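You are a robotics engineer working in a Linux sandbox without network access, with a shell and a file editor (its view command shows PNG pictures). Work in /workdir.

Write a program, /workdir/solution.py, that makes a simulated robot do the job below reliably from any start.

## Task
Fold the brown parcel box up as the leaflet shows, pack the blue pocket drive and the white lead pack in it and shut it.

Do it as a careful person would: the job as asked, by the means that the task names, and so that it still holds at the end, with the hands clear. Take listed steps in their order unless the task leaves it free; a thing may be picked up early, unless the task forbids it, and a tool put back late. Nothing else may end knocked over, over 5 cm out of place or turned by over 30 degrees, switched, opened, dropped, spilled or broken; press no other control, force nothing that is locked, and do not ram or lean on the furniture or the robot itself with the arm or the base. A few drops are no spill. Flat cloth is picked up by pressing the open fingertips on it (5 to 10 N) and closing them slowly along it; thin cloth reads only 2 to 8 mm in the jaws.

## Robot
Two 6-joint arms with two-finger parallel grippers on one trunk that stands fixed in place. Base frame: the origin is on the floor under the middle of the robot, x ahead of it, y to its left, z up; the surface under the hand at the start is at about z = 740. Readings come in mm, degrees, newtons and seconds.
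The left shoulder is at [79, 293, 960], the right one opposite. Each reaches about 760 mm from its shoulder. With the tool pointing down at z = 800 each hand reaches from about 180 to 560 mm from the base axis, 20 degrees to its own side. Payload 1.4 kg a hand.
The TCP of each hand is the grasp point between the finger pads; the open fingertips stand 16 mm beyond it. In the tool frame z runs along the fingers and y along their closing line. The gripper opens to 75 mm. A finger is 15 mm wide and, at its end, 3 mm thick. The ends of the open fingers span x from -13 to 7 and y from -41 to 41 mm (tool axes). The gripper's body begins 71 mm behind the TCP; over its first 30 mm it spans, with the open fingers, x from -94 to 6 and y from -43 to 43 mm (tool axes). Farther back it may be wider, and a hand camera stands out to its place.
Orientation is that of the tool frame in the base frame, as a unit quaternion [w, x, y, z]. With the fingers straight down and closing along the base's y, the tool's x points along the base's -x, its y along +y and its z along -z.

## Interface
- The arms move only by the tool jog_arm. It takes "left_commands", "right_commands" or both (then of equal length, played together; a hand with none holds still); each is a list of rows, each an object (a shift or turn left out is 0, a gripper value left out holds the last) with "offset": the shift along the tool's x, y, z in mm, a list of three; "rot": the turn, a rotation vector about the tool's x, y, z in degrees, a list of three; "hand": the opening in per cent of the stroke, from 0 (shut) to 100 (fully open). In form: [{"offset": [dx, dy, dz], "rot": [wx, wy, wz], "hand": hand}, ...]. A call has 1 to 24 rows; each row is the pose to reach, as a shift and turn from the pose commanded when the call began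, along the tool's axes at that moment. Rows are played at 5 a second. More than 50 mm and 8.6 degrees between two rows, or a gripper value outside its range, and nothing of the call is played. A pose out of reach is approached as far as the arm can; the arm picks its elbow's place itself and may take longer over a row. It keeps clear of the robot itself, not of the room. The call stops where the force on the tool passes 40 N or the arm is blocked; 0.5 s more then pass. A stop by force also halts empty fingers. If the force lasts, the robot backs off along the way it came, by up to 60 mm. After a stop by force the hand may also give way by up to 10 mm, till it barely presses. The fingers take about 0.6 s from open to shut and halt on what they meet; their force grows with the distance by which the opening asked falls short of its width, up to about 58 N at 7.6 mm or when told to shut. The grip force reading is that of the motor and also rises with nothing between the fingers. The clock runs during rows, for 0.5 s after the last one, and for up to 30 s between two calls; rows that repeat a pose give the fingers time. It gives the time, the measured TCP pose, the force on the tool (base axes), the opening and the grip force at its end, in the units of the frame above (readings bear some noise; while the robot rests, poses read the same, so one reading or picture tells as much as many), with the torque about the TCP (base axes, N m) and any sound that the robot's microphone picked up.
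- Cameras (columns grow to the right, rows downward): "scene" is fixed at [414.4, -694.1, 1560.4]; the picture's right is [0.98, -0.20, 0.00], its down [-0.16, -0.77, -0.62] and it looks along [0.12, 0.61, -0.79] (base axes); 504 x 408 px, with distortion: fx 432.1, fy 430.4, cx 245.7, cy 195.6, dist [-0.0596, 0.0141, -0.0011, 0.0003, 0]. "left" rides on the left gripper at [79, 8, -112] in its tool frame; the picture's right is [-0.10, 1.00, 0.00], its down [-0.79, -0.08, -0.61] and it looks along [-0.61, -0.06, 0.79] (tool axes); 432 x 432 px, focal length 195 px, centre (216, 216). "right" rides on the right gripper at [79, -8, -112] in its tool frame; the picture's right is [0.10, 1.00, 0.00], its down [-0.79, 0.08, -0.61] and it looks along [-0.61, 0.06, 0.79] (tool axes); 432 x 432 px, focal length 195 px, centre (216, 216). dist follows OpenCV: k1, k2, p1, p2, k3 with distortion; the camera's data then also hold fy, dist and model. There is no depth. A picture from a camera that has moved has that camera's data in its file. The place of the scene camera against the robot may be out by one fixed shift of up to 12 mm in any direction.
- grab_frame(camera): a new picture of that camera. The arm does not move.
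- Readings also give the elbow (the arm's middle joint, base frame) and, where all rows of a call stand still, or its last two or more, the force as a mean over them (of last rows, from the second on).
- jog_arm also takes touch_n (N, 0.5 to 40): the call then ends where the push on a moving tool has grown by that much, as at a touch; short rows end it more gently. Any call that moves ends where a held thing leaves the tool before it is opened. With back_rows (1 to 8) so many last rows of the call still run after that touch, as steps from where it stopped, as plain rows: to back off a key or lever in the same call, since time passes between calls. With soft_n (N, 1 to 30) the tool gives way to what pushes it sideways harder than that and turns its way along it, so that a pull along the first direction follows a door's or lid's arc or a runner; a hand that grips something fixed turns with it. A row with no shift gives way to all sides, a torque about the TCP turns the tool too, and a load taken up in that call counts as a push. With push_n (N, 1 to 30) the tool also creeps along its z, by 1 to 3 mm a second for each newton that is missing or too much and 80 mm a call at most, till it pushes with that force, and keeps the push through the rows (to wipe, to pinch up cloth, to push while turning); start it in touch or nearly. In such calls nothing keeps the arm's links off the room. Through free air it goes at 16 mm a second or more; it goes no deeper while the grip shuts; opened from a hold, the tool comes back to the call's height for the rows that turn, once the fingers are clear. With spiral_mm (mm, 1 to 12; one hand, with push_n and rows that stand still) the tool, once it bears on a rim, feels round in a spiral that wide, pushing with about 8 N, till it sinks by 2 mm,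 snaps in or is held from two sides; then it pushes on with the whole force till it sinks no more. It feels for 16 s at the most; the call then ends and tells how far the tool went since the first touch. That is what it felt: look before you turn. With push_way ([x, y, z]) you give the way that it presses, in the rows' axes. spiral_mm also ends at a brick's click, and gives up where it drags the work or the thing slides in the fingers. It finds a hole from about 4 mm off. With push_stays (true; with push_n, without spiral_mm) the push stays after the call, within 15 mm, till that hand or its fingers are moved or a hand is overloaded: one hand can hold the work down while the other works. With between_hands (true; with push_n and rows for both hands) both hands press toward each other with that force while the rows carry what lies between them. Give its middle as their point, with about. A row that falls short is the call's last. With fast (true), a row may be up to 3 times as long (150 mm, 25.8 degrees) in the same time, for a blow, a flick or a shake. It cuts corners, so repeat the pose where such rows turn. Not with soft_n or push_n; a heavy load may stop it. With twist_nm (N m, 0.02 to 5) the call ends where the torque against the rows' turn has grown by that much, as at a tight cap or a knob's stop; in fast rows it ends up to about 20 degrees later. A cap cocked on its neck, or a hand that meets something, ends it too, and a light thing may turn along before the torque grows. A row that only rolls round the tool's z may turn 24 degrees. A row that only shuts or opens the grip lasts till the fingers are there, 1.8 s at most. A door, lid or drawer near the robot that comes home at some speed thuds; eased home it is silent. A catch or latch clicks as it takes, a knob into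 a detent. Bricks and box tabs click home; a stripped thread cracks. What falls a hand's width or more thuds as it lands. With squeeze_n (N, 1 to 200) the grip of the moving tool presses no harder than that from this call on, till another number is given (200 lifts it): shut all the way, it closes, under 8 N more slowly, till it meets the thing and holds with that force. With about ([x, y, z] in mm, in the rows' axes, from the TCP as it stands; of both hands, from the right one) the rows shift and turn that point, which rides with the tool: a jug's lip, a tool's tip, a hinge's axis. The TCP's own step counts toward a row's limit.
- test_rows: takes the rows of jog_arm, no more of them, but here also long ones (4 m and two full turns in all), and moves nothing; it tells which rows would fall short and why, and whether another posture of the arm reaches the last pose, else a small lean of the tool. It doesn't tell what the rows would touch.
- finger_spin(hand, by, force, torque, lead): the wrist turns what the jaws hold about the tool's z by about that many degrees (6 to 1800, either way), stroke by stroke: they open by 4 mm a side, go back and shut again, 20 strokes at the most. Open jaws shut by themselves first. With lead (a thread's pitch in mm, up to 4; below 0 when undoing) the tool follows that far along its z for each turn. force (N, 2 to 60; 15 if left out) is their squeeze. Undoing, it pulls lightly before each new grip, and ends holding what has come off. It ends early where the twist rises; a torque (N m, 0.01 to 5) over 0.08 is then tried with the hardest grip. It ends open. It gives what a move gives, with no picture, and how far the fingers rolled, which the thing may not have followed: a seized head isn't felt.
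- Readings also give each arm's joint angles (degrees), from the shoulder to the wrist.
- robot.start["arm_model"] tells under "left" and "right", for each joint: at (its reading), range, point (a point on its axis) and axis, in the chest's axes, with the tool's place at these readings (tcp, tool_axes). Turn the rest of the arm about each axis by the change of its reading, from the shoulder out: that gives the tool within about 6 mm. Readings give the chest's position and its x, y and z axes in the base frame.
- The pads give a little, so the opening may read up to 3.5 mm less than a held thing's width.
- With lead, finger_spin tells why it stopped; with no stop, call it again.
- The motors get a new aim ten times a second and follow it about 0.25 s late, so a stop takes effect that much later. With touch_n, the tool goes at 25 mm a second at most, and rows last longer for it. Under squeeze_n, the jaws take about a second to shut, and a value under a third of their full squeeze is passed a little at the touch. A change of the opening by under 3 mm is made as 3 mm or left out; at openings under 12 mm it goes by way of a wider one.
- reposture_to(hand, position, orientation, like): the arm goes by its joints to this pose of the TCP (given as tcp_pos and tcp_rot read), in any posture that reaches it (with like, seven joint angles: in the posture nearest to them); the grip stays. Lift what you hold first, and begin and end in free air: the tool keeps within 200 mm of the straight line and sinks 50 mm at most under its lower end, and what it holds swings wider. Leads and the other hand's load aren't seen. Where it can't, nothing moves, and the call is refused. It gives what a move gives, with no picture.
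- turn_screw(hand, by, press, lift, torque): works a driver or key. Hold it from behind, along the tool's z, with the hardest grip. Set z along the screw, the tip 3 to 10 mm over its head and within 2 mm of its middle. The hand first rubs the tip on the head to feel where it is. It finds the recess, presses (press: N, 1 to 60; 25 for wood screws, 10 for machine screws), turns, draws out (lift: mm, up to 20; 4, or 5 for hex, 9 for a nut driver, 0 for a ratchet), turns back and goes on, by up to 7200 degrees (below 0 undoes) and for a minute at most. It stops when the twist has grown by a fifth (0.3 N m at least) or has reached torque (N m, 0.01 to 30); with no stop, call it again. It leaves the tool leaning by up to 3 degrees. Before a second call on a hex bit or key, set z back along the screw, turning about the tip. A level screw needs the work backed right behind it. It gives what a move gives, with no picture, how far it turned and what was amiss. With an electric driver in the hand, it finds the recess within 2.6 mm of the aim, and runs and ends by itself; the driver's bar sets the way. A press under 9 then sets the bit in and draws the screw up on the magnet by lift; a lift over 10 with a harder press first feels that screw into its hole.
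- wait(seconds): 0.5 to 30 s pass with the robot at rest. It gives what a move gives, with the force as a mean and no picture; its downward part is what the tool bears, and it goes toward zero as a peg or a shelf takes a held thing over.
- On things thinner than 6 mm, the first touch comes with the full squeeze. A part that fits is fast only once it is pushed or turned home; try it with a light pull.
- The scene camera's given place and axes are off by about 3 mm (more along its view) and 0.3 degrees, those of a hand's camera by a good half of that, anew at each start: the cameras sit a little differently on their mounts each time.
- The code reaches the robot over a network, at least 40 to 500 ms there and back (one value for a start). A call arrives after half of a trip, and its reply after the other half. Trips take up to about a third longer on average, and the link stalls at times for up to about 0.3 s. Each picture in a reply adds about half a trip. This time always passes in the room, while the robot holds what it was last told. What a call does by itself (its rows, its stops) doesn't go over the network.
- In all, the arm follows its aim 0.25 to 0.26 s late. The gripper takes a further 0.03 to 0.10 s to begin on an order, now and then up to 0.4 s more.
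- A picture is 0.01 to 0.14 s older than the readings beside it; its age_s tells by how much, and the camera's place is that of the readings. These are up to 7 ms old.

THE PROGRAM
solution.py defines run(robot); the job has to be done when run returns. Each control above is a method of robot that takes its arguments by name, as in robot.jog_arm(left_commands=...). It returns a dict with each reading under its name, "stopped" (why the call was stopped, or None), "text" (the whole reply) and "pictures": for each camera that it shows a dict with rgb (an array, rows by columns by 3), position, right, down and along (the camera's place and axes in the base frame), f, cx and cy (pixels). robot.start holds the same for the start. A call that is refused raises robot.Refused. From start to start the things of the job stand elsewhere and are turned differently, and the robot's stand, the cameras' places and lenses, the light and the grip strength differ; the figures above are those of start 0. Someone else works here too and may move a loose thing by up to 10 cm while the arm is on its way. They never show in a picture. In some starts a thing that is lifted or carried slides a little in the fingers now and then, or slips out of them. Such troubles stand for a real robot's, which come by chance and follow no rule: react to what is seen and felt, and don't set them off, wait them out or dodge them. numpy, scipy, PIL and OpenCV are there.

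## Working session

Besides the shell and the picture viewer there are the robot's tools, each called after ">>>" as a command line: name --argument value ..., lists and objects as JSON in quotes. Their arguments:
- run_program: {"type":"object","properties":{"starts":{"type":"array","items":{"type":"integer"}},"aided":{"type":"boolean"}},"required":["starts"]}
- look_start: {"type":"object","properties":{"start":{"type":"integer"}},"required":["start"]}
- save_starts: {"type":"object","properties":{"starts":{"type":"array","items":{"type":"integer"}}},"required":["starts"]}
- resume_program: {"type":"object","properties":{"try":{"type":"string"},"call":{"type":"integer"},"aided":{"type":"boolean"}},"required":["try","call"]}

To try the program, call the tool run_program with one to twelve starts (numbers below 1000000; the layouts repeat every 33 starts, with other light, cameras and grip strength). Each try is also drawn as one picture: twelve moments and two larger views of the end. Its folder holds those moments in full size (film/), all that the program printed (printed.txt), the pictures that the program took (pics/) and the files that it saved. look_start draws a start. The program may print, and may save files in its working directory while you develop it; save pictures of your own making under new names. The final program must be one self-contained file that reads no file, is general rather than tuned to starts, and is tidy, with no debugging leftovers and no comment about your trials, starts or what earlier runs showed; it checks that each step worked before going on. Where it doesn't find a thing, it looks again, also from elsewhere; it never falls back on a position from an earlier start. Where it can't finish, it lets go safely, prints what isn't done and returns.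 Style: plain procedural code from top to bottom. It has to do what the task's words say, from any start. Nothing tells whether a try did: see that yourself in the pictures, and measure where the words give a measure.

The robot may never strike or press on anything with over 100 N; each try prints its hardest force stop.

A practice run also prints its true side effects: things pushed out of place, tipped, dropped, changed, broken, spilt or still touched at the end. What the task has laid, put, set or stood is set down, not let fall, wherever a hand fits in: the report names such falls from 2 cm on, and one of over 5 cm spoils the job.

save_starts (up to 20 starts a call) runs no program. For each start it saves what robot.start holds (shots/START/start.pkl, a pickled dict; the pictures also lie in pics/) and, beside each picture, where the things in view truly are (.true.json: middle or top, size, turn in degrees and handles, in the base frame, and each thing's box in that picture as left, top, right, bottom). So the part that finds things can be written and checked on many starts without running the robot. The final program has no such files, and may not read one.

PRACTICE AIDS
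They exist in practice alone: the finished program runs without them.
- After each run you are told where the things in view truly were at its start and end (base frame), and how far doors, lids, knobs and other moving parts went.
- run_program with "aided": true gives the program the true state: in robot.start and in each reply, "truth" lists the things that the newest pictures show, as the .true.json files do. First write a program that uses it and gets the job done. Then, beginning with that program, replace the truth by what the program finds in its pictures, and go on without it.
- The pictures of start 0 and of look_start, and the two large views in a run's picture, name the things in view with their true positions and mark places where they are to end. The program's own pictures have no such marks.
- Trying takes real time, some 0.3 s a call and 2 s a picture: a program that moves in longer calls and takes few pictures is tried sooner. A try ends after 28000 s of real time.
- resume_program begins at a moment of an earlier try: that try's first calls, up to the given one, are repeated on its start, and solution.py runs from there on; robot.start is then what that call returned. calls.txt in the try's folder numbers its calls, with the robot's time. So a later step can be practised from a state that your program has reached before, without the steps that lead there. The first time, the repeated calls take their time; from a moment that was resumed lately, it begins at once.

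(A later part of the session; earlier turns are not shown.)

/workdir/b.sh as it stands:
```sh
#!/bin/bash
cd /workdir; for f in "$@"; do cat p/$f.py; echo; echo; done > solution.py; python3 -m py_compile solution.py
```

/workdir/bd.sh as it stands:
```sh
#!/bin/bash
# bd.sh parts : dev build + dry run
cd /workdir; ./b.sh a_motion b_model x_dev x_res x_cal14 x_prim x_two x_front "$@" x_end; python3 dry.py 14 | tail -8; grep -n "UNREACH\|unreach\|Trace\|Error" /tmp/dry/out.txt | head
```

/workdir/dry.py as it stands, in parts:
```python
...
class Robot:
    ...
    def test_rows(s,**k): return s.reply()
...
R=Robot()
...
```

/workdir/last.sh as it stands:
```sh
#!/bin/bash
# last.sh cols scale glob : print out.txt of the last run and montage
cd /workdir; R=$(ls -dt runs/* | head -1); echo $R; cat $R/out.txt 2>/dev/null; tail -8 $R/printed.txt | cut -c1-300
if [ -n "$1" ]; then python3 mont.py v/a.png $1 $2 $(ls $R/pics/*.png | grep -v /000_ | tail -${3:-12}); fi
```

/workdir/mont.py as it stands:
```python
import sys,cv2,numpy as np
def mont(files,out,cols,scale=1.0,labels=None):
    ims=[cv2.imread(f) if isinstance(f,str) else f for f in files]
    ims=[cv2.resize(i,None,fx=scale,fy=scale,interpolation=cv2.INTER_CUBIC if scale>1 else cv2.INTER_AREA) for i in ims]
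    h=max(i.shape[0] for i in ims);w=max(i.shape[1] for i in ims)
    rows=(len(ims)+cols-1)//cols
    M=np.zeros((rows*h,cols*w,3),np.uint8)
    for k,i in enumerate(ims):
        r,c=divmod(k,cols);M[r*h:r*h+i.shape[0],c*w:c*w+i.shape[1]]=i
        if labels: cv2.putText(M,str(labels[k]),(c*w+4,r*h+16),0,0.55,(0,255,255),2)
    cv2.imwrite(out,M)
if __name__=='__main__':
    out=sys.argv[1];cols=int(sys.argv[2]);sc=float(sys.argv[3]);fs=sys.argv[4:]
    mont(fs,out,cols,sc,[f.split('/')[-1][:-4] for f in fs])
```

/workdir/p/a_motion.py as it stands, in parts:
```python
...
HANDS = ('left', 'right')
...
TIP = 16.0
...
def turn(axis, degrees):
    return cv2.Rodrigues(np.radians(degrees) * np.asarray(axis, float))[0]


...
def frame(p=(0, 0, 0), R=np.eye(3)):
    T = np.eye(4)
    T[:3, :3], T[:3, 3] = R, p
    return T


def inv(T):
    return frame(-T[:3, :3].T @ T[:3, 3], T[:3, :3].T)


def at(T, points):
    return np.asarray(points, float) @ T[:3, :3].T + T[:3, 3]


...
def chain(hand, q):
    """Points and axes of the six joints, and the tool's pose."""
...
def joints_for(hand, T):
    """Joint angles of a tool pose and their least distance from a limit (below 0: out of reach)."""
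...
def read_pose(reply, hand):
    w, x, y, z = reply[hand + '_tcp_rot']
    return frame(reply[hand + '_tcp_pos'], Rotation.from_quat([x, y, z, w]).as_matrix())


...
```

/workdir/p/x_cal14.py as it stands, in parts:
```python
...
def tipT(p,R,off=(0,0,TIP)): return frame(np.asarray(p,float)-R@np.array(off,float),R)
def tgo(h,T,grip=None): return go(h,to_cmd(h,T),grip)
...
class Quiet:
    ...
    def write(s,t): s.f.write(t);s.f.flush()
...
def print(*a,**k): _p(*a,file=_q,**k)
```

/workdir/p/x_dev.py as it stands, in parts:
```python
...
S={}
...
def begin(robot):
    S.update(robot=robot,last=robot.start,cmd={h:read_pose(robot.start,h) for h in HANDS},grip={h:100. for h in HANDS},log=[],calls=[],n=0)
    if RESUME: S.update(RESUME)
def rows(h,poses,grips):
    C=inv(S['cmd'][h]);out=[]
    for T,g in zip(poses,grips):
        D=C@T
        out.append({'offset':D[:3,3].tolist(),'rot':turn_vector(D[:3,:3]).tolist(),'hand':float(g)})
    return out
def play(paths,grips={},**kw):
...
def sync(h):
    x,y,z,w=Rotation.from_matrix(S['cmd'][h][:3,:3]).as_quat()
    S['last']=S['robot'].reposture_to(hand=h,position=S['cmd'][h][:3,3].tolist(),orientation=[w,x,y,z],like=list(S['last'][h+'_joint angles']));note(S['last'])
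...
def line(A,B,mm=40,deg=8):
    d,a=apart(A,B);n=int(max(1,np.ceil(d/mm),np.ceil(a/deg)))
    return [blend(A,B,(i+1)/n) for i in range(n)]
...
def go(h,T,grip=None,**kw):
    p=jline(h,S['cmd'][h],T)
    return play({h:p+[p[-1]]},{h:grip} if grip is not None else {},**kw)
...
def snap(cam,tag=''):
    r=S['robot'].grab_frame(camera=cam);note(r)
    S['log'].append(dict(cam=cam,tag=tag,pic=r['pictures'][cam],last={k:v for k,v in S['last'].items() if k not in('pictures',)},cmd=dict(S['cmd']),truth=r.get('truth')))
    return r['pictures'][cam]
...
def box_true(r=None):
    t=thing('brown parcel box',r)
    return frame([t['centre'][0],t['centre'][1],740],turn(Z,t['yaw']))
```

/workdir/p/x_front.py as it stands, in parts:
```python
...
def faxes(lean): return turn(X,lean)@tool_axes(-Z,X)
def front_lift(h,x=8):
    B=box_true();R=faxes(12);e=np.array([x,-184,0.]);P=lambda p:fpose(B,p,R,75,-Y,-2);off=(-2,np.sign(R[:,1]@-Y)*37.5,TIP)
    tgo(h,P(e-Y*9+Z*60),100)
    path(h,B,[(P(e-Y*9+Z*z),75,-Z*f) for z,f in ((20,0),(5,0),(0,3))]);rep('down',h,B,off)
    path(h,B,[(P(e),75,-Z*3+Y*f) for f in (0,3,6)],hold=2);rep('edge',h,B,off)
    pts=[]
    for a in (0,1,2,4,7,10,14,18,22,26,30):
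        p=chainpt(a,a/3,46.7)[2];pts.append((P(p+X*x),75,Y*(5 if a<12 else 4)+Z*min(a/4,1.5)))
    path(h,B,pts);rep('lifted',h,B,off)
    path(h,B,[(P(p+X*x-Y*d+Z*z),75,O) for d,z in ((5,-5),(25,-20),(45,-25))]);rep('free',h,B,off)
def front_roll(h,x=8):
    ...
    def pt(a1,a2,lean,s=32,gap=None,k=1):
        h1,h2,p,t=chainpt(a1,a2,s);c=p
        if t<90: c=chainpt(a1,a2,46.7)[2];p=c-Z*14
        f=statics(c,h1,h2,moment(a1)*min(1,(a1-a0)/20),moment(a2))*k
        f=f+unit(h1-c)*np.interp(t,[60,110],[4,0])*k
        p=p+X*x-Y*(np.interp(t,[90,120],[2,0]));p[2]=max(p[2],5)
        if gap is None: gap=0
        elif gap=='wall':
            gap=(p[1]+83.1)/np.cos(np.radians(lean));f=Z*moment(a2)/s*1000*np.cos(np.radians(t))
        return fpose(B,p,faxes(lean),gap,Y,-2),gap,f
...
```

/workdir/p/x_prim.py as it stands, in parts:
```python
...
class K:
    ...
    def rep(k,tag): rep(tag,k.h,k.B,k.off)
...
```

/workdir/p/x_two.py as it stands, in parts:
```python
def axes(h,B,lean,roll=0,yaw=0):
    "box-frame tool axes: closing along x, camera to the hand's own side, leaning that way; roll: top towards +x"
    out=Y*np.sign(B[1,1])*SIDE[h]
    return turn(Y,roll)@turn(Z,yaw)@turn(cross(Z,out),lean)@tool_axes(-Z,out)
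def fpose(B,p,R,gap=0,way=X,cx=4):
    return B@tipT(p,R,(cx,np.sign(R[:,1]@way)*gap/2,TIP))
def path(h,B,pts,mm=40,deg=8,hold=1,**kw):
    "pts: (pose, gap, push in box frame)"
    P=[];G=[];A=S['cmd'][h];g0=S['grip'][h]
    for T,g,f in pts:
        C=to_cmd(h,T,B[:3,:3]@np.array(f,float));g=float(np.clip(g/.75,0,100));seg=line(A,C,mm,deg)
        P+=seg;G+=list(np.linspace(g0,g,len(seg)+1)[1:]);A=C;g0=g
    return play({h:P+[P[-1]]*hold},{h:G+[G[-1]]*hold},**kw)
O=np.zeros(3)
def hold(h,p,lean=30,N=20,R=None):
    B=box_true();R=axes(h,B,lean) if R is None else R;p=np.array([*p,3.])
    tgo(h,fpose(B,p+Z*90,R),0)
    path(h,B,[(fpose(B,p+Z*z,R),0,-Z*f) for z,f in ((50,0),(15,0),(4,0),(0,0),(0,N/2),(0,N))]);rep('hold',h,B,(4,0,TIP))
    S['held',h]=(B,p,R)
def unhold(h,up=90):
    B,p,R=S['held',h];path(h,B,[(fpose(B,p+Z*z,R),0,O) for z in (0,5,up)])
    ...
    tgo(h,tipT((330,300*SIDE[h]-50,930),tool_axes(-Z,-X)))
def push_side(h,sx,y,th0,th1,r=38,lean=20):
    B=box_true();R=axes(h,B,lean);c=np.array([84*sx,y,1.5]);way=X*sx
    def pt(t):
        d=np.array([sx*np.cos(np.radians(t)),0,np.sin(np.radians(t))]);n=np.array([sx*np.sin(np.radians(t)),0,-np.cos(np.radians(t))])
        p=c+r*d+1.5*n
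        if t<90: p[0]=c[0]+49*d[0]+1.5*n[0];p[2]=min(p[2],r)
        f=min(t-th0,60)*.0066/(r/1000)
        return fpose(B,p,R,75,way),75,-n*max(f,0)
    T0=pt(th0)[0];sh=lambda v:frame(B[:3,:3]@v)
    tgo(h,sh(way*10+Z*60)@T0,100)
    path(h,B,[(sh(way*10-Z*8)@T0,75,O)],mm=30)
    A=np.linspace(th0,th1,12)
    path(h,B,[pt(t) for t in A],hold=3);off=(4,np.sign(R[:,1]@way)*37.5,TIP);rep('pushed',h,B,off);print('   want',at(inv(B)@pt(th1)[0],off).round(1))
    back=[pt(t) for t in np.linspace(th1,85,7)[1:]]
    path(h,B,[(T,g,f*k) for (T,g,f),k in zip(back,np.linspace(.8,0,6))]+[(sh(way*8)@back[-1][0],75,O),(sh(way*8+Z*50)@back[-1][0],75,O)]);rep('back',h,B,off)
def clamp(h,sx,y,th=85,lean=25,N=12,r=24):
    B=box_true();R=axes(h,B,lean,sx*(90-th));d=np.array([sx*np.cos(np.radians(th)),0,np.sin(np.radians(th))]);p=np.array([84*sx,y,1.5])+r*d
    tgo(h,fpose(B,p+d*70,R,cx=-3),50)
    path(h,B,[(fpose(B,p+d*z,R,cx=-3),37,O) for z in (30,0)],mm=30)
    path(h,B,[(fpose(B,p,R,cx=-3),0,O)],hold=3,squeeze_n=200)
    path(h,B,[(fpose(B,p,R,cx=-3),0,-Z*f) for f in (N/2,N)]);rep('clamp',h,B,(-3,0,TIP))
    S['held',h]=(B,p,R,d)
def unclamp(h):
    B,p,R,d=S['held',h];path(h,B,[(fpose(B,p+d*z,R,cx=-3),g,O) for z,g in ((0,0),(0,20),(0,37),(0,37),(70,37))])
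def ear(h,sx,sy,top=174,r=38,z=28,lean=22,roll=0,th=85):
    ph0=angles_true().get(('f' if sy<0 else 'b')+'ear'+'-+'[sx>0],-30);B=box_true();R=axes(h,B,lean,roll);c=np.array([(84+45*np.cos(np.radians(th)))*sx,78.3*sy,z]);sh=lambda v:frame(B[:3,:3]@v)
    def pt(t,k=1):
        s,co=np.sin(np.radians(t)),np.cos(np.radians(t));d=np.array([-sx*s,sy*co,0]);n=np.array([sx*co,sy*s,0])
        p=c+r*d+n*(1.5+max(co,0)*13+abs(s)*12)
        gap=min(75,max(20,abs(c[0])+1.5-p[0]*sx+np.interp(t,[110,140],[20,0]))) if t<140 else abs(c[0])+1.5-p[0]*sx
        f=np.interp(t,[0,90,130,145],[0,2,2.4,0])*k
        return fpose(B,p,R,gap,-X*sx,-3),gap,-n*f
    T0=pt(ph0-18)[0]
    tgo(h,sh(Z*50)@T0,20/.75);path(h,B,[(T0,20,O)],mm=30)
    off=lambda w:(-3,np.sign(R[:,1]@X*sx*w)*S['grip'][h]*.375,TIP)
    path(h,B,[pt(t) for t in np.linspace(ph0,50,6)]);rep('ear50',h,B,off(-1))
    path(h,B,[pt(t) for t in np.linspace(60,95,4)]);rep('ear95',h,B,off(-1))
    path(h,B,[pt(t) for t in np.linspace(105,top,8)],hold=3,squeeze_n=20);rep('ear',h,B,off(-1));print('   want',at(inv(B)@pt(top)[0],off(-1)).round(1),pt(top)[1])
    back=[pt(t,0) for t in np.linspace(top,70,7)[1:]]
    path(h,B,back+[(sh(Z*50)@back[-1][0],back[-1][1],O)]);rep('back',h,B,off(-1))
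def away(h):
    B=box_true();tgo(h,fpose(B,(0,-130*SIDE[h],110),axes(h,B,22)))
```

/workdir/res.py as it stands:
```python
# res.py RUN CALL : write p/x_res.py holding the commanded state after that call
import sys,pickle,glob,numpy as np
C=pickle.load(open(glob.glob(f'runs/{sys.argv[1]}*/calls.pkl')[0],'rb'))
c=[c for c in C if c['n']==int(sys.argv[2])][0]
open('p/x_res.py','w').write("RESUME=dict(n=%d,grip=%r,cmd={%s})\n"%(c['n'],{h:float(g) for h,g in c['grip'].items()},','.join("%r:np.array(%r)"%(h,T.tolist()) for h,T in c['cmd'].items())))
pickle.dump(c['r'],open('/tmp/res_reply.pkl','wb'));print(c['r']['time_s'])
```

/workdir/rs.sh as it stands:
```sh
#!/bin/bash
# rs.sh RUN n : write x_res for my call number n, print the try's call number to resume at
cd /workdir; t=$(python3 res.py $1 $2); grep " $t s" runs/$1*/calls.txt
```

```bash
cd /workdir && python3 - <<'E'
import pickle,numpy as np
exec(open('p/a_motion.py').read());np.set_printoptions(suppress=True,linewidth=200,precision=1)
C=pickle.load(open('runs/023_start14/calls.pkl','rb'))
for c in C[:5]:
    print(c['n'],{h:(c['cmd'][h][:3,3],c['cmd'][h][:3,2].round(2)*100,read_pose(c['r'],h)[:3,3],read_pose(c['r'],h)[:3,2]*100) for h in HANDS})
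c=C[3];print(c['r']['text'])
for h in HANDS:
    for T in (c['cmd'][h],read_pose(c['r'],h)): print(h,chain(h,joints_for(h,T)[0])[0].tolist().__repr__()[:0],chain(h,joints_for(h,T)[0])[0][2:5].ravel())
res=pickle.load(open('runs/024_start14/res.pkl','rb'))
exec(open('p/x_cal14.py').read().split('import sys')[0]);B=frame((400,-60,800),turn(Z,180))
for A,RB,xb,zb,d,t in res[4:12]:
    if d is None: continue
    T=B@tipT((xb,d,zb),RB,(-2,0,16));print(d,chain('left',joints_for('left',A)[0])[0][3:5].ravel(),chain('right',joints_for('right',T)[0])[0][3:5].ravel(),A[:3,3],T[:3,3])
E
```

```text
75 {'left': (array([388.5,   6.7, 734.6]), array([ -4., -31., -95.]), array([400.6, -19.1, 752.4]), array([ -1. , -41.6, -90.9])), 'right': (array([ 399.8, -206.8,  870.4]), array([  6.,  42., -91.]), array([ 397.3, -207.6,  869.6]), array([  5.8,  41.4, -90.8]))}
76 {'left': (array([388.5,   6.7, 734.6]), array([ -4., -31., -95.]), array([400.6, -19. , 752.4]), array([ -1. , -41.6, -90.9])), 'right': (array([ 336.1, -123.2,  859.3]), array([  5.,  40., -92.]), array([ 336.7, -125.1,  859.4]), array([  4.2,  39.8, -91.6]))}
77 {'left': (array([388.5,   6.7, 734.6]), array([ -4., -31., -95.]), array([400.6, -19. , 752.4]), array([ -1. , -41.6, -90.9])), 'right': (array([ 335.7, -122.7,  790.9]), array([  4.,  40., -92.]), array([ 336.1, -123.5,  791.6]), array([  4.5,  40.2, -91.4]))}
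78 {'left': (array([388.5,   6.7, 734.6]), array([ -4., -31., -95.]), array([400.8, -19.1, 752.4]), array([ -1. , -41.9, -90.8])), 'right': (array([ 368.6, -127.9,  796. ]), array([  2.,  39., -92.]), array([ 368.6, -127.9,  796. ]), array([  2.5,  39.5, -91.8]))}
79 {'left': (array([388.5,   6.7, 734.6]), array([ -4., -31., -95.]), array([400.8, -19.1, 752.4]), array([ -1. , -41.8, -90.8])), 'right': (array([ 368.8, -127.8,  796.1]), array([  3.,  39., -92.]), array([ 368.8, -127.8,  796.1]), array([  2.6,  39.4, -91.9]))}
time_s: 477.5
left_tcp_pos: [400.8, -19.1, 752.4]
left_tcp_rot: [0.15, 0.7, 0.681, -0.153]
left_contact_force: [-1.7, 2.4, 26.8]
left_moment: [-0.27, -0.01, -0.15]
left_finger_gap: 0.0
left_grasp_force: 40.7
left_joint angles: [40.3, 48.7, 0.0, 89.2, 26.0, 71.1, -48.5]
left_elbow: [226.2, 158.9, 1134.0]
right_tcp_pos: [368.6, -127.9, 796.0]
right_tcp_rot: [-0.152, 0.695, -0.69, -0.133]
right_contact_force: [-10.7, -0.8, 6.9]
right_moment: [-0.12, 0.44, -0.08]
right_finger_gap: 75.1
right_grasp_force: 0.4
right_joint angles: [25.8, 24.4, 0.0, 119.4, 24.4, 69.9, -62.4]
right_elbow: [176.1, -243.9, 1200.1]
right hand out of reach, approached as far as the arm can: row 7 (row 7: the arm would meet the other arm; short by 4.0 mm and 0.0 degrees)
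right joints allow a turn about the tool's z of: [190.0, -50.0]
chest position: [-0.6, 0.1, 960.2]
chest axes: [[1.0, 0.0, 0.0006], [0.0, 1.0, -0.0001], [-0.0006, 0.0001, 1.0]]
left  [ 230.7  155.7 1128.2  386.    24.3  979.1  395.8   16.1  906.3]
left  [ 226.4  158.9 1134.4  385.6   23.9  992.9  401.3   10.6  921.8]
right  [ 176.1 -243.9 1200.5  350.1 -159.8 1038.5  363.9 -153.1  966.1]
right  [ 176.1 -243.9 1200.5  350.1 -159.8 1038.5  363.9 -153.1  966.1]
116.0 [ 430.3  -44.3 1059.8  440.   -53.4  987. ] [ 434.4 -184.3 1060.7  440.  -182.6  987. ] [440.  -53.9 814.9] [ 440.  -182.1  814.9]
109.0 [ 430.3  -44.3 1059.8  440.   -53.4  987. ] [ 383.5 -178.1 1060.6  390.  -175.6  987. ] [440.  -53.9 814.9] [ 390.  -175.1  814.9]
77.0 [ 430.3  -44.3 1059.8  440.   -53.4  987. ] [ 331.6 -148.3 1060.3  340.  -143.6  987. ] [440.  -53.9 814.9] [ 340.  -143.1  814.9]
74.0 [ 420.4   10.5 1048.5  440.    -5.2  978.9] [ 433.  -143.6 1060.6  440.  -140.6  987. ] [440.  -50.3 812.9] [ 440.  -140.1  814.9]
60.0 [ 420.4   10.5 1048.5  440.    -5.2  978.9] [ 381.9 -130.9 1060.4  390.  -126.6  987. ] [440.  -50.3 812.9] [ 390.  -126.1  814.9]
34.0 [ 420.4   10.5 1048.5  440.    -5.2  978.9] [ 330.7 -107.2 1060.1  340.  -100.6  987. ] [440.  -50.3 812.9] [ 340.  -100.1  814.9]
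```

```bash
cd /workdir && cat > p/e10.py <<'E'
import re
def run(robot):
    begin(robot);S['lenient']=1;B=frame((400,-60,820),turn(Z,180));L,R='left','right'
    def test(A,RB,xb,zb,tag,gl=0):
        far=fpose(B,(xb,200,zb),RB,cx=-2);near=fpose(B,(xb,0,zb),RB,cx=-2)
        go(R,far,100);go(L,A,gl)
        for both in (0,1):
            kw=dict(left_commands=rows(L,[A],[gl])) if both else {}
            r=robot.test_rows(right_commands=rows(R,[near],[100]),**kw);m=re.findall(r'row 1: ([^;]*); short by ([\d.]+)',r['text']);print(tag,'test',both,m)
        for both,g in ((0,100),(1,100),(0,0)):
            P=line(far,near,10);r=play({R:P,**({L:[A]*len(P)} if both else {})},{R:g})
            print(tag,'real',both,g,at(inv(B)@read_pose(r,R),(-2,0,16)).round());S['cmd'][R]=far;sync(R);S['cmd'][L]=A;sync(L)
    test(fpose(B,(0,0,0),axes(L,B,30),cx=-2),axes(R,B,15),0,0,'out')
    test(fpose(B,(0,0,0),axes(L,B,25),cx=-2),axes(R,B,23),33,35,'out2')
    test(fpose(B,(0,0,0),faxes(0),cx=-2),axes(R,B,30),0,0,'front',40)
E
./b.sh a_motion b_model x_dev x_cal14 x_prim x_two x_front e10 x_end
```

```text
(no output)
```

>>> run_program --starts '[14]' --aided true

```text
start 14: the program ran to its end; ended at 12 s after 6 calls; force stops 0; side effects: none; picture: runs/025_start14/film.png
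truly, at the start (base frame, mm): brown parcel box middle [457.0, -95.0, 741.0], turned -170.0 degrees; blue pocket drive middle [451.0, 251.0, 748.0], turned 68.0 degrees; brown parcel box inside top [458.0, -97.0, 743.0], turned -170.0 degrees; white lead pack middle [299.0, 215.0, 750.0], turned -19.0 degrees; brown parcel box right side middle [350.0, -114.0, 741.0], turned to 0.0 degrees (shut 90.0, open 0.0); brown parcel box right front ear middle [332.0, -8.0, 741.0], turned to -0.0 degrees (shut 90.0, open 0.0); brown parcel box front wall middle [439.0, 9.0, 741.0], turned to -0.0 degrees (shut 90.0, open 0.0); brown parcel box right back ear middle [368.0, -218.0, 741.0], turned to 0.0 degrees (shut 90.0, open 0.0); brown parcel box wall top middle [435.0, 37.0, 741.0], turned to -0.0 degrees (shut 90.0, open 0.0); brown parcel box inner wall middle [430.0, 64.0, 741.0], turned to 0.0 degrees (shut 90.0, open 0.0); brown parcel box back wall middle [475.0, -200.0, 741.0], turned to -0.0 degrees (shut 90.0, open 0.0); brown parcel box left side middle [565.0, -77.0, 741.0], turned to 0.0 degrees (shut 90.0, open 0.0); brown parcel box left front ear middle [546.0, 29.0, 741.0], turned to -0.0 degrees (shut 90.0, open 0.0); brown parcel box right lid wing middle [396.0, -320.0, 741.0], turned to 0.0 degrees (shut 90.0, open 0.0); brown parcel box left back ear middle [582.0, -181.0, 741.0], turned to 0.0 degrees (shut 90.0, open 0.0); brown parcel box lid middle [493.0, -300.0, 741.0], turned to 0.0 degrees (shut 90.0, open 0.0)
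truly, at the end (base frame, mm): brown parcel box middle [457.0, -95.0, 741.0], turned -170.0 degrees; blue pocket drive middle [451.0, 251.0, 748.0], turned 68.0 degrees; brown parcel box inside top [458.0, -97.0, 743.0], turned -170.0 degrees; white lead pack middle [299.0, 215.0, 750.0], turned -19.0 degrees; brown parcel box right back ear middle [368.0, -218.0, 741.0], turned to 0.0 degrees (shut 90.0, open 0.0); brown parcel box front wall middle [439.0, 9.0, 741.0], turned to -0.0 degrees (shut 90.0, open 0.0); brown parcel box right front ear middle [332.0, -8.0, 741.0], turned to -0.0 degrees (shut 90.0, open 0.0); brown parcel box right side middle [350.0, -114.0, 741.0], turned to 0.0 degrees (shut 90.0, open 0.0); brown parcel box wall top middle [435.0, 37.0, 741.0], turned to -0.0 degrees (shut 90.0, open 0.0); brown parcel box back wall middle [475.0, -200.0, 741.0], turned to -0.0 degrees (shut 90.0, open 0.0); brown parcel box inner wall middle [430.0, 64.0, 741.0], turned to 0.0 degrees (shut 90.0, open 0.0); brown parcel box right lid wing middle [396.0, -320.0, 741.0], turned to 0.0 degrees (shut 90.0, open 0.0); brown parcel box lid middle [493.0, -300.0, 741.0], turned to 0.0 degrees (shut 90.0, open 0.0); brown parcel box left front ear middle [546.0, 29.0, 741.0], turned to -0.0 degrees (shut 90.0, open 0.0); brown parcel box left side middle [565.0, -77.0, 741.0], turned to 0.0 degrees (shut 90.0, open 0.0); brown parcel box left back ear middle [582.0, -181.0, 741.0], turned to 0.0 degrees (shut 90.0, open 0.0)
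truly, parts that move: brown parcel box right side turns from 90 (shut) to 0 (open) degrees: 0 at the start, 0 to 0 on the way, 0 at the end; brown parcel box right front ear turns from 90 (shut) to 0 (open) degrees: -0 at the start, -0 to -0 on the way, -0 at the end; brown parcel box front wall turns from 90 (shut) to 0 (open) degrees: -0 at the start, -0 to -0 on the way, -0 at the end; brown parcel box right back ear turns from 90 (shut) to 0 (open) degrees: 0 at the start, 0 to 0 on the way, 0 at the end; brown parcel box wall top turns from 90 (shut) to 0 (open) degrees: -0 at the start, -0 to -0 on the way, -0 at the end; brown parcel box inner wall turns from 90 (shut) to 0 (open) degrees: 0 at the start, 0 to 0 on the way, 0 at the end; brown parcel box back wall turns from 90 (shut) to 0 (open) degrees: -0 at the start, -0 to -0 on the way, -0 at the end; brown parcel box left side turns from 90 (shut) to 0 (open) degrees: 0 at the start, 0 to 0 on the way, 0 at the end
```

```bash
cd /workdir && ./last.sh | cut -c1-200
```

```text
runs/025_start14
out test 0 [('the arm would meet the other arm', '79.0')]
out test 1 [('the arm would meet the other arm', '79.0')]
  !! 12.0 ['right hand out of reach, approached as far as the arm can: row 13 (row 13: the arm would meet the other arm; short by 4.0 mm and 0.0 degrees)']
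out real 0 100 [ 2. 93. -1.]
Traceback (most recent call last):
  File "solution.py", line 569, in run
    try: _run(robot)
         ~~~~^^^^^^^
  File "solution.py", line 562, in run
    test(fpose(B,(0,0,0),axes(L,B,30),cx=-2),axes(R,B,15),0,0,'out')
    ~~~~^^^^^^^^^^^^^^^^^^^^^^^^^^^^^^^^^^^^^^^^^^^^^^^^^^^^^^^^^^^^
  File "solution.py", line 561, in test
    print(tag,'real',both,g,at(inv(B)@read_pose(r,R),(-2,0,16)).round());S['cmd'][R]=far;sync(R);S['cmd'][L]=A;sync(L)
                                                                                         ~~~~^^^
  File "solution.py", line 308, in sync
    S['last']=S['robot'].reposture_to(hand=h,position=S['cmd'][h][:3,3].tolist(),orientation=[w,x,y,z],like=list(S['last'][h+'_joint angles']));note(S['last'])
              ~~~~~~~~~~~~~~~~~~~~~~~^^^^^^^^^^^^^^^^^^^^^^^^^^^^^^^^^^^^^^^^^^^^^^^^^^^^^^^^^^^^^^^^^^^^^^^^^^^^^^^^^^^^^^^^^^^^^^^^^^^^^^^^^^
Refused: it found no way there; nothing moved
```

```bash
cd /workdir
python3 - <<'E'
s=open('/workdir/p/x_two.py').read()
s=s.replace("def push_side(h,sx,y,th0,th1,r=38,lean=20)","def push_side(h,sx,y,th0,th1,r=38,lean=27)").replace("def hold(h,p,lean=30","def hold(h,p,lean=33")
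s=s.replace("top=174,r=38,z=28,lean=22","top=174,r=35,z=28,lean=25").replace("def clamp(h,sx,y,th=85,lean=25","def clamp(h,sx,y,th=85,lean=30")
open('/workdir/p/x_two.py','w').write(s)
E
cat > p/e8.py <<'E'
def run(robot):
    begin(robot);L,R='left','right'
    S['held',L]=(box_true(),np.array([0,-55,3.]),axes(L,box_true(),30));away(R);unhold(L);hold(L,(0,-70))
    push_side(R,1,60,82,164);push_side(R,-1,60,88,158);snap('scene')
    unhold(L);away(R)
    clamp(L,1,-63);ear(R,1,1);unclamp(L);away(L)
    clamp(R,1,63);ear(L,1,-1);unclamp(R);away(R)
    clamp(L,-1,-63,th=86,lean=36);ear(R,-1,1,th=86);unclamp(L);away(L)
    clamp(R,-1,63);ear(L,-1,-1,lean=27,roll=12);unclamp(R);away(R);away(L)
    snap('scene');snap('left');snap('right')
    hold(R,(0,58))
    front_lift(L);front_roll(L);snap('scene');snap('left');snap('right')
E
./rs.sh 019 74; ./bd.sh e8
```

```text
180 470.6 s jog_arm
 0
dry: calls 88 time 152
```

>>> resume_program --try "019_start14" --call 180 --aided true

```text
start 14: the program ran to its end; ended at 618 s after 76 calls; force stops 1, the hardest at 40 N; side effects: carton is still touched; picture: runs/026_start14/film.png
truly, at the start (base frame, mm): brown parcel box middle [457.0, -95.0, 741.0], turned -170.0 degrees; blue pocket drive middle [451.0, 251.0, 748.0], turned 68.0 degrees; brown parcel box inside top [458.0, -97.0, 743.0], turned -170.0 degrees; white lead pack middle [299.0, 215.0, 750.0], turned -19.0 degrees; brown parcel box right side middle [350.0, -114.0, 741.0], turned to 0.0 degrees (shut 90.0, open 0.0); brown parcel box right front ear middle [332.0, -8.0, 741.0], turned to -0.0 degrees (shut 90.0, open 0.0); brown parcel box front wall middle [439.0, 9.0, 741.0], turned to -0.0 degrees (shut 90.0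, open 0.0); brown parcel box right back ear middle [368.0, -218.0, 741.0], turned to 0.0 degrees (shut 90.0, open 0.0); brown parcel box wall top middle [435.0, 37.0, 741.0], turned to -0.0 degrees (shut 90.0, open 0.0); brown parcel box inner wall middle [430.0, 64.0, 741.0], turned to 0.0 degrees (shut 90.0, open 0.0); brown parcel box back wall middle [475.0, -200.0, 741.0], turned to -0.0 degrees (shut 90.0, open 0.0); brown parcel box left side middle [565.0, -77.0, 741.0], turned to 0.0 degrees (shut 90.0, open 0.0); brown parcel box left front ear middle [546.0, 29.0, 741.0], turned to -0.0 degrees (shut 90.0, open 0.0); brown parcel box right lid wing middle [396.0, -320.0, 741.0], turned to 0.0 degrees (shut 90.0, open 0.0); brown parcel box left back ear middle [582.0, -181.0, 741.0], turned to 0.0 degrees (shut 90.0, open 0.0); brown parcel box lid middle [493.0, -300.0, 741.0], turned to 0.0 degrees (shut 90.0, open 0.0)
truly, at the end (base frame, mm): brown parcel box middle [410.0, -85.0, 741.0], turned -179.0 degrees; brown parcel box inside top [410.0, -87.0, 743.0], turned -179.0 degrees; brown parcel box inner wall middle [407.0, 76.0, 753.0], turned to -0.1 degrees (shut 90.0, open 0.0); brown parcel box back wall middle [413.0, -191.0, 742.0], turned to 0.1 degrees (shut 90.0, open 0.0); brown parcel box wall top middle [408.0, 49.0, 749.0], turned to -0.4 degrees (shut 90.0, open 0.0); brown parcel box right back ear middle [339.0, -188.0, 768.0], turned to 31.8 degrees (shut 90.0, open 0.0); brown parcel box left back ear middle [485.0, -185.0, 767.0], turned to 30.6 degrees (shut 90.0, open 0.0); brown parcel box front wall middle [408.0, 21.0, 745.0], turned to 8.3 degrees (shut 90.0, open 0.0); brown parcel box right side middle [323.0, -87.0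, 766.0], turned to 82.0 degrees (shut 90.0, open 0.0); brown parcel box left side middle [497.0, -83.0, 766.0], turned to 84.4 degrees (shut 90.0, open 0.0); brown parcel box right front ear middle [350.0, -4.0, 770.0], turned to 81.8 degrees (shut 90.0, open 0.0); brown parcel box left front ear middle [466.0, -3.0, 769.0], turned to 85.3 degrees (shut 90.0, open 0.0); brown parcel box lid middle [415.0, -292.0, 742.0], turned to -0.1 degrees (shut 90.0, open 0.0); brown parcel box right lid wing middle [316.0, -297.0, 742.0], turned to 0.3 degrees (shut 90.0, open 0.0); brown parcel box left lid wing middle [513.0, -293.0, 742.0], turned to 0.2 degrees (shut 90.0, open 0.0); brown parcel box lid flap middle [417.0, -388.0, 742.0], turned to 0.1 degrees (shut 90.0, open 0.0)
truly, parts that move: brown parcel box right side turns from 90 (shut) to 0 (open) degrees: 0 at the start, 0 to 105.7 on the way, 82 at the end; brown parcel box right front ear turns from 90 (shut) to 0 (open) degrees: -0 at the start, -0 to 158.4 on the way, 81.8 at the end; brown parcel box front wall turns from 90 (shut) to 0 (open) degrees: -0 at the start, -0 to 30.6 on the way, 8.3 at the end; brown parcel box right back ear turns from 90 (shut) to 0 (open) degrees: 0 at the start, 0 to 165.1 on the way, 31.8 at the end; brown parcel box wall top turns from 90 (shut) to 0 (open) degrees: -0 at the start, -0.7 to 11 on the way, -0.4 at the end; brown parcel box inner wall turns from 90 (shut) to 0 (open) degrees: 0 at the start, -0.1 to 9.7 on the way, -0.1 at the end; brown parcel box back wall turns from 90 (shut) to 0 (open) degrees: -0 at the start, -0.4 to 0.4 on the way, 0.1 at the end; brown parcel box left side turns from 90 (shut) to 0 (open) degrees: 0 at the start, 0 to 143.4 on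 the way, 84.4 at the end
```

```bash
cd /workdir && ./last.sh 4 1 7 | cut -c1-300 | grep -v "^right_\|^chest\|ear50\|ear95\|clamp" | sed "s/'//g" | head -70
```

```text
runs/026_start14
78 hold l tip [  4.3 -76.1  -2.1] cmd [  22.4 -104.4  -22.9] F [ 2.1 -0.6 22.8] gap 0.0 (403.0, -83.0, 741.0, 177.0, 0) {inner: 1.2, fear+: 7.0, side-: 88.0, side+: 82.0, bear+: 6.3, bear-: 12.2}
81 pushed r tip [77.2 65.3 13.5] cmd [39.4 68.2  7.2] F [ 7.6 -0.1  6.5] gap 75.1 (404.0, -83.0, 741.0, 177.0, 0) {bear+: 5.7, side+: 105.7, fear+: 5.7, inner: 1.2, side-: 88.0, bear-: 12.2}
   want [47.9 60.  13.4]
82 back r tip [98.1 59.8 87.7] cmd [97.9 60.1 88. ] F [-0.1  0.1 -2. ] gap 74.9 (412.0, -83.0, 741.0, -179.0, 0) {inner: 1.2, bear+: 5.6, fear+: 5.5, side+: 82.1, side-: 87.9, bear-: 12.1}
85 pushed r tip [-55.2  60.9  17.2] cmd [-17.8  72.6   3.3] F [-2.7  1.4 14.5] gap 75.1 (411.0, -83.0, 741.0, -179.0, 0) {bear-: -19.5, fear-: -19.4, side-: 143.4, inner: 1.2, fear+: 5.5, bear+: 5.6, side+: 82.1}
   want [-49.3  60.   17.1]
86 back r tip [-97.4  61.   85.4] cmd [-97.6  60.1  87.9] F [-0.8 -0.6 -1.3] gap 74.9 (411.0, -83.0, 741.0, -179.0, 0) {inner: 1.2, bear-: -2.8, fear+: 5.5, fear-: -2.9, side-: 88.0, side+: 82.1, bear+: 5.6}
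98 ear r tip [78.7 44.  28.7] cmd [81.7 43.9 27.9] F [-4.6  0.2 -1.8] gap 15.5 (412.0, -83.0, 742.0, -179.0, 0) {bear+: 165.1, fear+: 3.0, side+: 84.9, inner: 1.2, fear-: -2.9, side-: 87.9, bear-: -2.8}
   want [81.5 43.8 28. ] 7.89774920232685
99 back r tip [ 62.1 106.2  76.6] cmd [ 61.1 106.5  77.9] F [ 0.9  0.1 -1.2] gap 48.4 (411.0, -84.0, 742.0, -179.0, 0) {fear+: 2.7, bear+: 86.3, side+: 84.9, inner: 1.2, fear-: -2.9, bear-: -2.8, side-: 87.9}
110 ear l tip [ 79.2 -45.7  27. ] cmd [ 81.6 -43.7  28. ] F [-3.2  3.  -1.6] gap 24.1 (414.0, -85.0, 742.0, -179.0, 0) {fear+: 158.4, bear+: 6.2, side+: 84.4, inner: 1.1, bear-: -2.7, side-: 87.6, fear-: -2.8}
   want [ 81.5 -43.8  28. ] 7.89774920232685
111 back l tip [  60.9 -106.5   75.8] cmd [  61.  -106.4   78. ] F [-0.8  0.6 -2.1] gap 48.4 (413.0, -85.0, 742.0, -179.0, 0) {bear+: 6.1, side+: 84.4, fear+: 82.2, inner: 1.1, bear-: -2.7, fear-: -2.8, side-: 87.6}
122 ear r tip [-78.5  45.1  27.4] cmd [-80.5  43.9  27.9] F [-2.5  0.1  0.7] gap 21.8 (413.0, -84.0, 742.0, -180.0, 0) {bear-: 163.5, side-: 85.9, inner: 1.1, fear+: 82.1, bear+: 31.6, side+: 82.4}
   want [-80.7  43.8  28. ] 7.89774920232685
123 back r tip [-58.8 106.9  76. ] cmd [-59.9 106.5  78. ] F [ 0.2  0.1 -1.2] gap 50.0 (413.0, -85.0, 742.0, -179.0, 0) {fear-: -1.1, bear-: 84.5, side-: 85.9, inner: 1.1, fear+: 82.1, bear+: 31.6, side+: 82.3}
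134 ear l tip [-79.  -46.2  25.5] cmd [-81.4 -43.7  28. ] F [ 7.8 -6.1  1.7] gap 22.0 (409.0, -86.0, 741.0, -179.0, 0) {fear-: 161.2, bear-: 6.0, side-: 84.5, inner: 1.1, fear+: 81.9, bear+: 31.8, side+: 82.1}
   want [-81.5 -43.8  28. ] 7.89774920232685
135 back l tip [ -61.8 -107.6   74.3] cmd [ -60.9 -106.4   78. ] F [ 3.3 -1.9 -0.5] gap 48.2 (409.0, -86.0, 741.0, -179.0, 0) {bear-: 5.7, side-: 84.6, fear-: 85.4, inner: 1.1, fear+: 81.9, bear+: 31.8, side+: 82.1}
143 hold r tip [ 4.3 63.7 -0.7] cmd [ 16.6  82.3 -13.9] F [ 0.7  0.4 23.4] gap 0.0 (410.0, -86.0, 741.0, -179.0, 0) {bear+: 31.8, bear-: 30.6, side+: 82.1, side-: 84.4, fear-: 85.4, fear+: 81.9, inner: 1.1}
145 down l tip [   7.9 -194.3   -0.5] cmd [   7.7 -195.7   -2.4] F [ 3.4 -1.7  5.6] gap 74.9 (410.0, -86.0, 741.0, -179.0, 0) {inner: 1.1, bear+: 31.8, bear-: 30.6, fear+: 81.8, fear-: 85.3, side+: 82.0, side-: 84.4}
146 edge l tip [   8.5 -183.1    0.2] cmd [   2.3 -163.3    0.3] F [-1.7 -3.4  4.4] gap 75.1 (410.0, -86.0, 741.0, -179.0, 0) {inner: 1.1, bear+: 31.8, bear-: 30.6, fear+: 81.8, fear-: 85.3, side+: 82.0, side-: 84.4}
147 lifted l tip [   8.6 -157.5   66. ] cmd [   5.  -143.1   68.3] F [ 1.7 -4.7 -0.3] gap 75.1 (410.0, -86.0, 741.0, -179.0, 0) {inner: 9.7, top: 11.0, front: 30.6, bear+: 31.8, bear-: 30.6, fear+: 81.8, fear-: 85.3, side+: 82.0, side-: 84.4}
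148 free l tip [   5.9 -206.2   39.7] cmd [   8.1 -205.2   40.1] F [-4.1  1.6 -1.7] gap 75.1 (410.0, -86.0, 741.0, -179.0, 0) {bear+: 31.8, bear-: 30.6, front: 8.2, side+: 82.0, fear+: 81.8, side-: 84.4, fear-: 85.3}
  !! 617.6 row 2 (left hand): the force on the tool passed its limit at 40 N (the readings are from after the stop); the commanded pose is now the measured one]
Traceback (most recent call last):
  File "solution.py", line 569, in run
    try: _run(robot)
         ~~~~^^^^^^^
  File "solution.py", line 564, in run
    front_lift(L);front_roll(L);snap(scene);snap(left);snap(right)
                  ~~~~~~~~~~^^^
  File "solution.py", line 542, in front_roll
    tgo(h,sh(-Y*15+Z*30)@T,0);path(h,B,[(sh(-Y*12)@T,0,O)])
                              ~~~~^^^^^^^^^^^^^^^^^^^^^^^^^
  File "solution.py", line 453, in path
    return play({h:P+[P[-1]]*hold},{h:G+[G[-1]]*hold},**kw)
  File "solution.py", line 301, in play
    if (r[stopped] or out of reach in r[text]) and not S.get(lenient): raise Failed(short)
                                                                               ^^^^^^^^^^^^^^^^^^^^^
<run_path>.Failed: short
```

```bash
cd /workdir
python3 - <<'E'
s=open('/workdir/p/x_two.py').read()
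a=s.index('def push_side(');b=s.index('def clamp(')
s=s[:a]+'''def push_side(h,sx,y,th0,th1,r=38,lean=25):
    B=box_true();R=axes(h,B,lean);c=np.array([84*sx,y,1.5]);way=-X*sx
    def pt(t,k=1):
        d=np.array([sx*np.cos(np.radians(t)),0,np.sin(np.radians(t))]);n=np.array([sx*np.sin(np.radians(t)),0,-np.cos(np.radians(t))])
        p=c+r*d+1.5*n
        if t<117: p=c+49*d+1.5*n+11*(way*-.45-Z*.89)
        f=min(t-th0+8,60)*.0066/(np.interp(t,[110,125],[49,r])/1000)*k
        return fpose(B,p,R,6,way),0,-n*max(f,0)+way*np.interp(t,[90,115,135],[1,2,0])*k
    T0=pt(th0)[0];sh=lambda v:frame(B[:3,:3]@v)
    tgo(h,sh(-way*12+Z*50)@T0,0)
    path(h,B,[(sh(-way*10)@T0,0,O)],mm=20);off=(4,np.sign(R[:,1]@way)*3,TIP)
    path(h,B,[pt(t) for t in np.linspace(th0,122,7)],hold=2);rep('122',h,B,off);print('   want',at(inv(B)@pt(122)[0],off).round(1))
    path(h,B,[pt(t) for t in np.linspace(128,th1,7)],hold=3);rep('pushed',h,B,off);print('   want',at(inv(B)@pt(th1)[0],off).round(1))
    back=[pt(t,k) for t,k in zip(np.linspace(th1,85,8)[1:],np.linspace(.8,0,7))]
    path(h,B,back+[(sh(-way*8)@back[-1][0],0,O),(sh(-way*8+Z*50)@back[-1][0],0,O)]);rep('back',h,B,off)
'''+s[b:]
open('/workdir/p/x_two.py','w').write(s)
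s=open('/workdir/p/x_front.py').read()
s=s.replace("path(h,B,[(sh(-Y*12)@T,0,O)])","path(h,B,[(sh(-Y*12)@T,0,O)],mm=8)").replace("((5,-5),(25,-20),(45,-25))","((5,-5),(25,-12),(45,-12))").replace("p[2]=max(p[2],5)","p[2]=max(p[2],7)")
open('/workdir/p/x_front.py','w').write(s)
E
cat > p/e8.py <<'E'
def run(robot):
    begin(robot);L,R='left','right'
    S['held',L]=(box_true(),np.array([0,-70,3.]),axes(L,box_true(),33))
    push_side(R,1,55,82,166);push_side(R,-1,55,88,160);snap('scene')
    unhold(L);away(R);away(L)
    clamp(R,1,63);ear(L,1,-1);unclamp(R);away(R);away(L)
    clamp(R,-1,63);ear(L,-1,-1,lean=27,roll=12);unclamp(R);away(R);away(L)
    clamp(L,1,-46);ear(R,1,1);unclamp(L);away(L);away(R)
    clamp(L,-1,-46,th=86,lean=38);ear(R,-1,1,th=86);unclamp(L);away(L);away(R)
    snap('scene');snap('left');snap('right')
    hold(R,(0,45))
    front_lift(L);front_roll(L);snap('scene');snap('left');snap('right')
E
cat > o.sh <<'E'
#!/bin/bash
cd /workdir; ./last.sh "$@" | cut -c1-300 | grep -v "^right_\|^chest\|^left joints\|ear50\|ear95\|clamp" | sed "s/'//g; s/\.0, /,/g; s/: /:/g; s/  */ /g" | head -${N:-70}
E
chmod +x o.sh; ./rs.sh 026 78; ./bd.sh e8
```

```text
184 477.9 s jog_arm
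 0
dry: calls 90 time 156
```

>>> resume_program --try "026_start14" --call 184 --aided true

```text
start 14: the program ran to its end; ended at 647 s after 84 calls; force stops 1, the hardest at 43 N; side effects: carton is still touched; carton inner is still touched; picture: runs/027_start14/film.png
truly, at the start (base frame, mm): brown parcel box middle [457.0, -95.0, 741.0], turned -170.0 degrees; blue pocket drive middle [451.0, 251.0, 748.0], turned 68.0 degrees; brown parcel box inside top [458.0, -97.0, 743.0], turned -170.0 degrees; white lead pack middle [299.0, 215.0, 750.0], turned -19.0 degrees; brown parcel box right side middle [350.0, -114.0, 741.0], turned to 0.0 degrees (shut 90.0, open 0.0); brown parcel box right front ear middle [332.0, -8.0, 741.0], turned to -0.0 degrees (shut 90.0, open 0.0); brown parcel box front wall middle [439.0, 9.0, 741.0], turned to -0.0 degrees (shut 90.0, open 0.0); brown parcel box right back ear middle [368.0, -218.0, 741.0], turned to 0.0 degrees (shut 90.0, open 0.0); brown parcel box wall top middle [435.0, 37.0, 741.0], turned to -0.0 degrees (shut 90.0, open 0.0); brown parcel box inner wall middle [430.0, 64.0, 741.0], turned to 0.0 degrees (shut 90.0, open 0.0); brown parcel box back wall middle [475.0, -200.0, 741.0], turned to -0.0 degrees (shut 90.0, open 0.0); brown parcel box left side middle [565.0, -77.0, 741.0], turned to 0.0 degrees (shut 90.0, open 0.0); brown parcel box left front ear middle [546.0, 29.0, 741.0], turned to -0.0 degrees (shut 90.0, open 0.0); brown parcel box right lid wing middle [396.0, -320.0, 741.0], turned to 0.0 degrees (shut 90.0, open 0.0); brown parcel box left back ear middle [582.0, -181.0, 741.0], turned to 0.0 degrees (shut 90.0, open 0.0); brown parcel box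 lid middle [493.0, -300.0, 741.0], turned to 0.0 degrees (shut 90.0, open 0.0)
truly, at the end (base frame, mm): brown parcel box middle [409.0, -82.0, 741.0], turned 176.0 degrees; blue pocket drive middle [451.0, 251.0, 748.0], turned 68.0 degrees; brown parcel box inside top [409.0, -84.0, 743.0], turned 176.0 degrees; brown parcel box inner wall middle [414.0, -6.0, 791.0], turned to 8.6 degrees (shut 90.0, open 0.0); brown parcel box back wall middle [402.0, -189.0, 742.0], turned to 0.1 degrees (shut 90.0, open 0.0); brown parcel box wall top middle [416.0, 21.0, 785.0], turned to 101.1 degrees (shut 90.0, open 0.0); brown parcel box right back ear middle [348.0, -160.0, 766.0], turned to 84.3 degrees (shut 90.0, open 0.0); brown parcel box left back ear middle [460.0, -167.0, 765.0], turned to 83.8 degrees (shut 90.0, open 0.0); brown parcel box front wall middle [415.0, 12.0, 763.0], turned to 59.2 degrees (shut 90.0, open 0.0); brown parcel box right front ear middle [360.0, 0.0, 766.0], turned to 88.1 degrees (shut 90.0, open 0.0); brown parcel box left front ear middle [468.0, -8.0, 765.0], turned to 89.6 degrees (shut 90.0, open 0.0); brown parcel box right side middle [325.0, -77.0, 766.0], turned to 90.4 degrees (shut 90.0, open 0.0); brown parcel box left side middle [493.0, -88.0, 766.0], turned to 91.0 degrees (shut 90.0, open 0.0); brown parcel box lid middle [396.0, -289.0, 742.0], turned to -0.1 degrees (shut 90.0, open 0.0); brown parcel box right lid wing middle [297.0, -286.0, 742.0], turned to 0.3 degrees (shut 90.0, open 0.0); brown parcel box left lid wing middle [494.0, -299.0, 742.0], turned to 0.2 degrees (shut 90.0, open 0.0)
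truly, parts that move: brown parcel box right side turns from 90 (shut) to 0 (open) degrees: 0 at the start, 0 to 90.4 on the way, 90.4 at the end; brown parcel box right front ear turns from 90 (shut) to 0 (open) degrees: -0 at the start, -0 to 160.8 on the way, 88.1 at the end; brown parcel box front wall turns from 90 (shut) to 0 (open) degrees: -0 at the start, -0 to 91.8 on the way, 59.2 at the end; brown parcel box right back ear turns from 90 (shut) to 0 (open) degrees: 0 at the start, 0 to 163.1 on the way, 84.3 at the end; brown parcel box wall top turns from 90 (shut) to 0 (open) degrees: -0 at the start, -0.7 to 101.1 on the way, 101.1 at the end; brown parcel box inner wall turns from 90 (shut) to 0 (open) degrees: 0 at the start, -6.9 to 12.5 on the way, 8.6 at the end; brown parcel box back wall turns from 90 (shut) to 0 (open) degrees: -0 at the start, -0.6 to 0.4 on the way, 0.1 at the end; brown parcel box left side turns from 90 (shut) to 0 (open) degrees: 0 at the start, 0 to 158.8 on the way, 91 at the end
```

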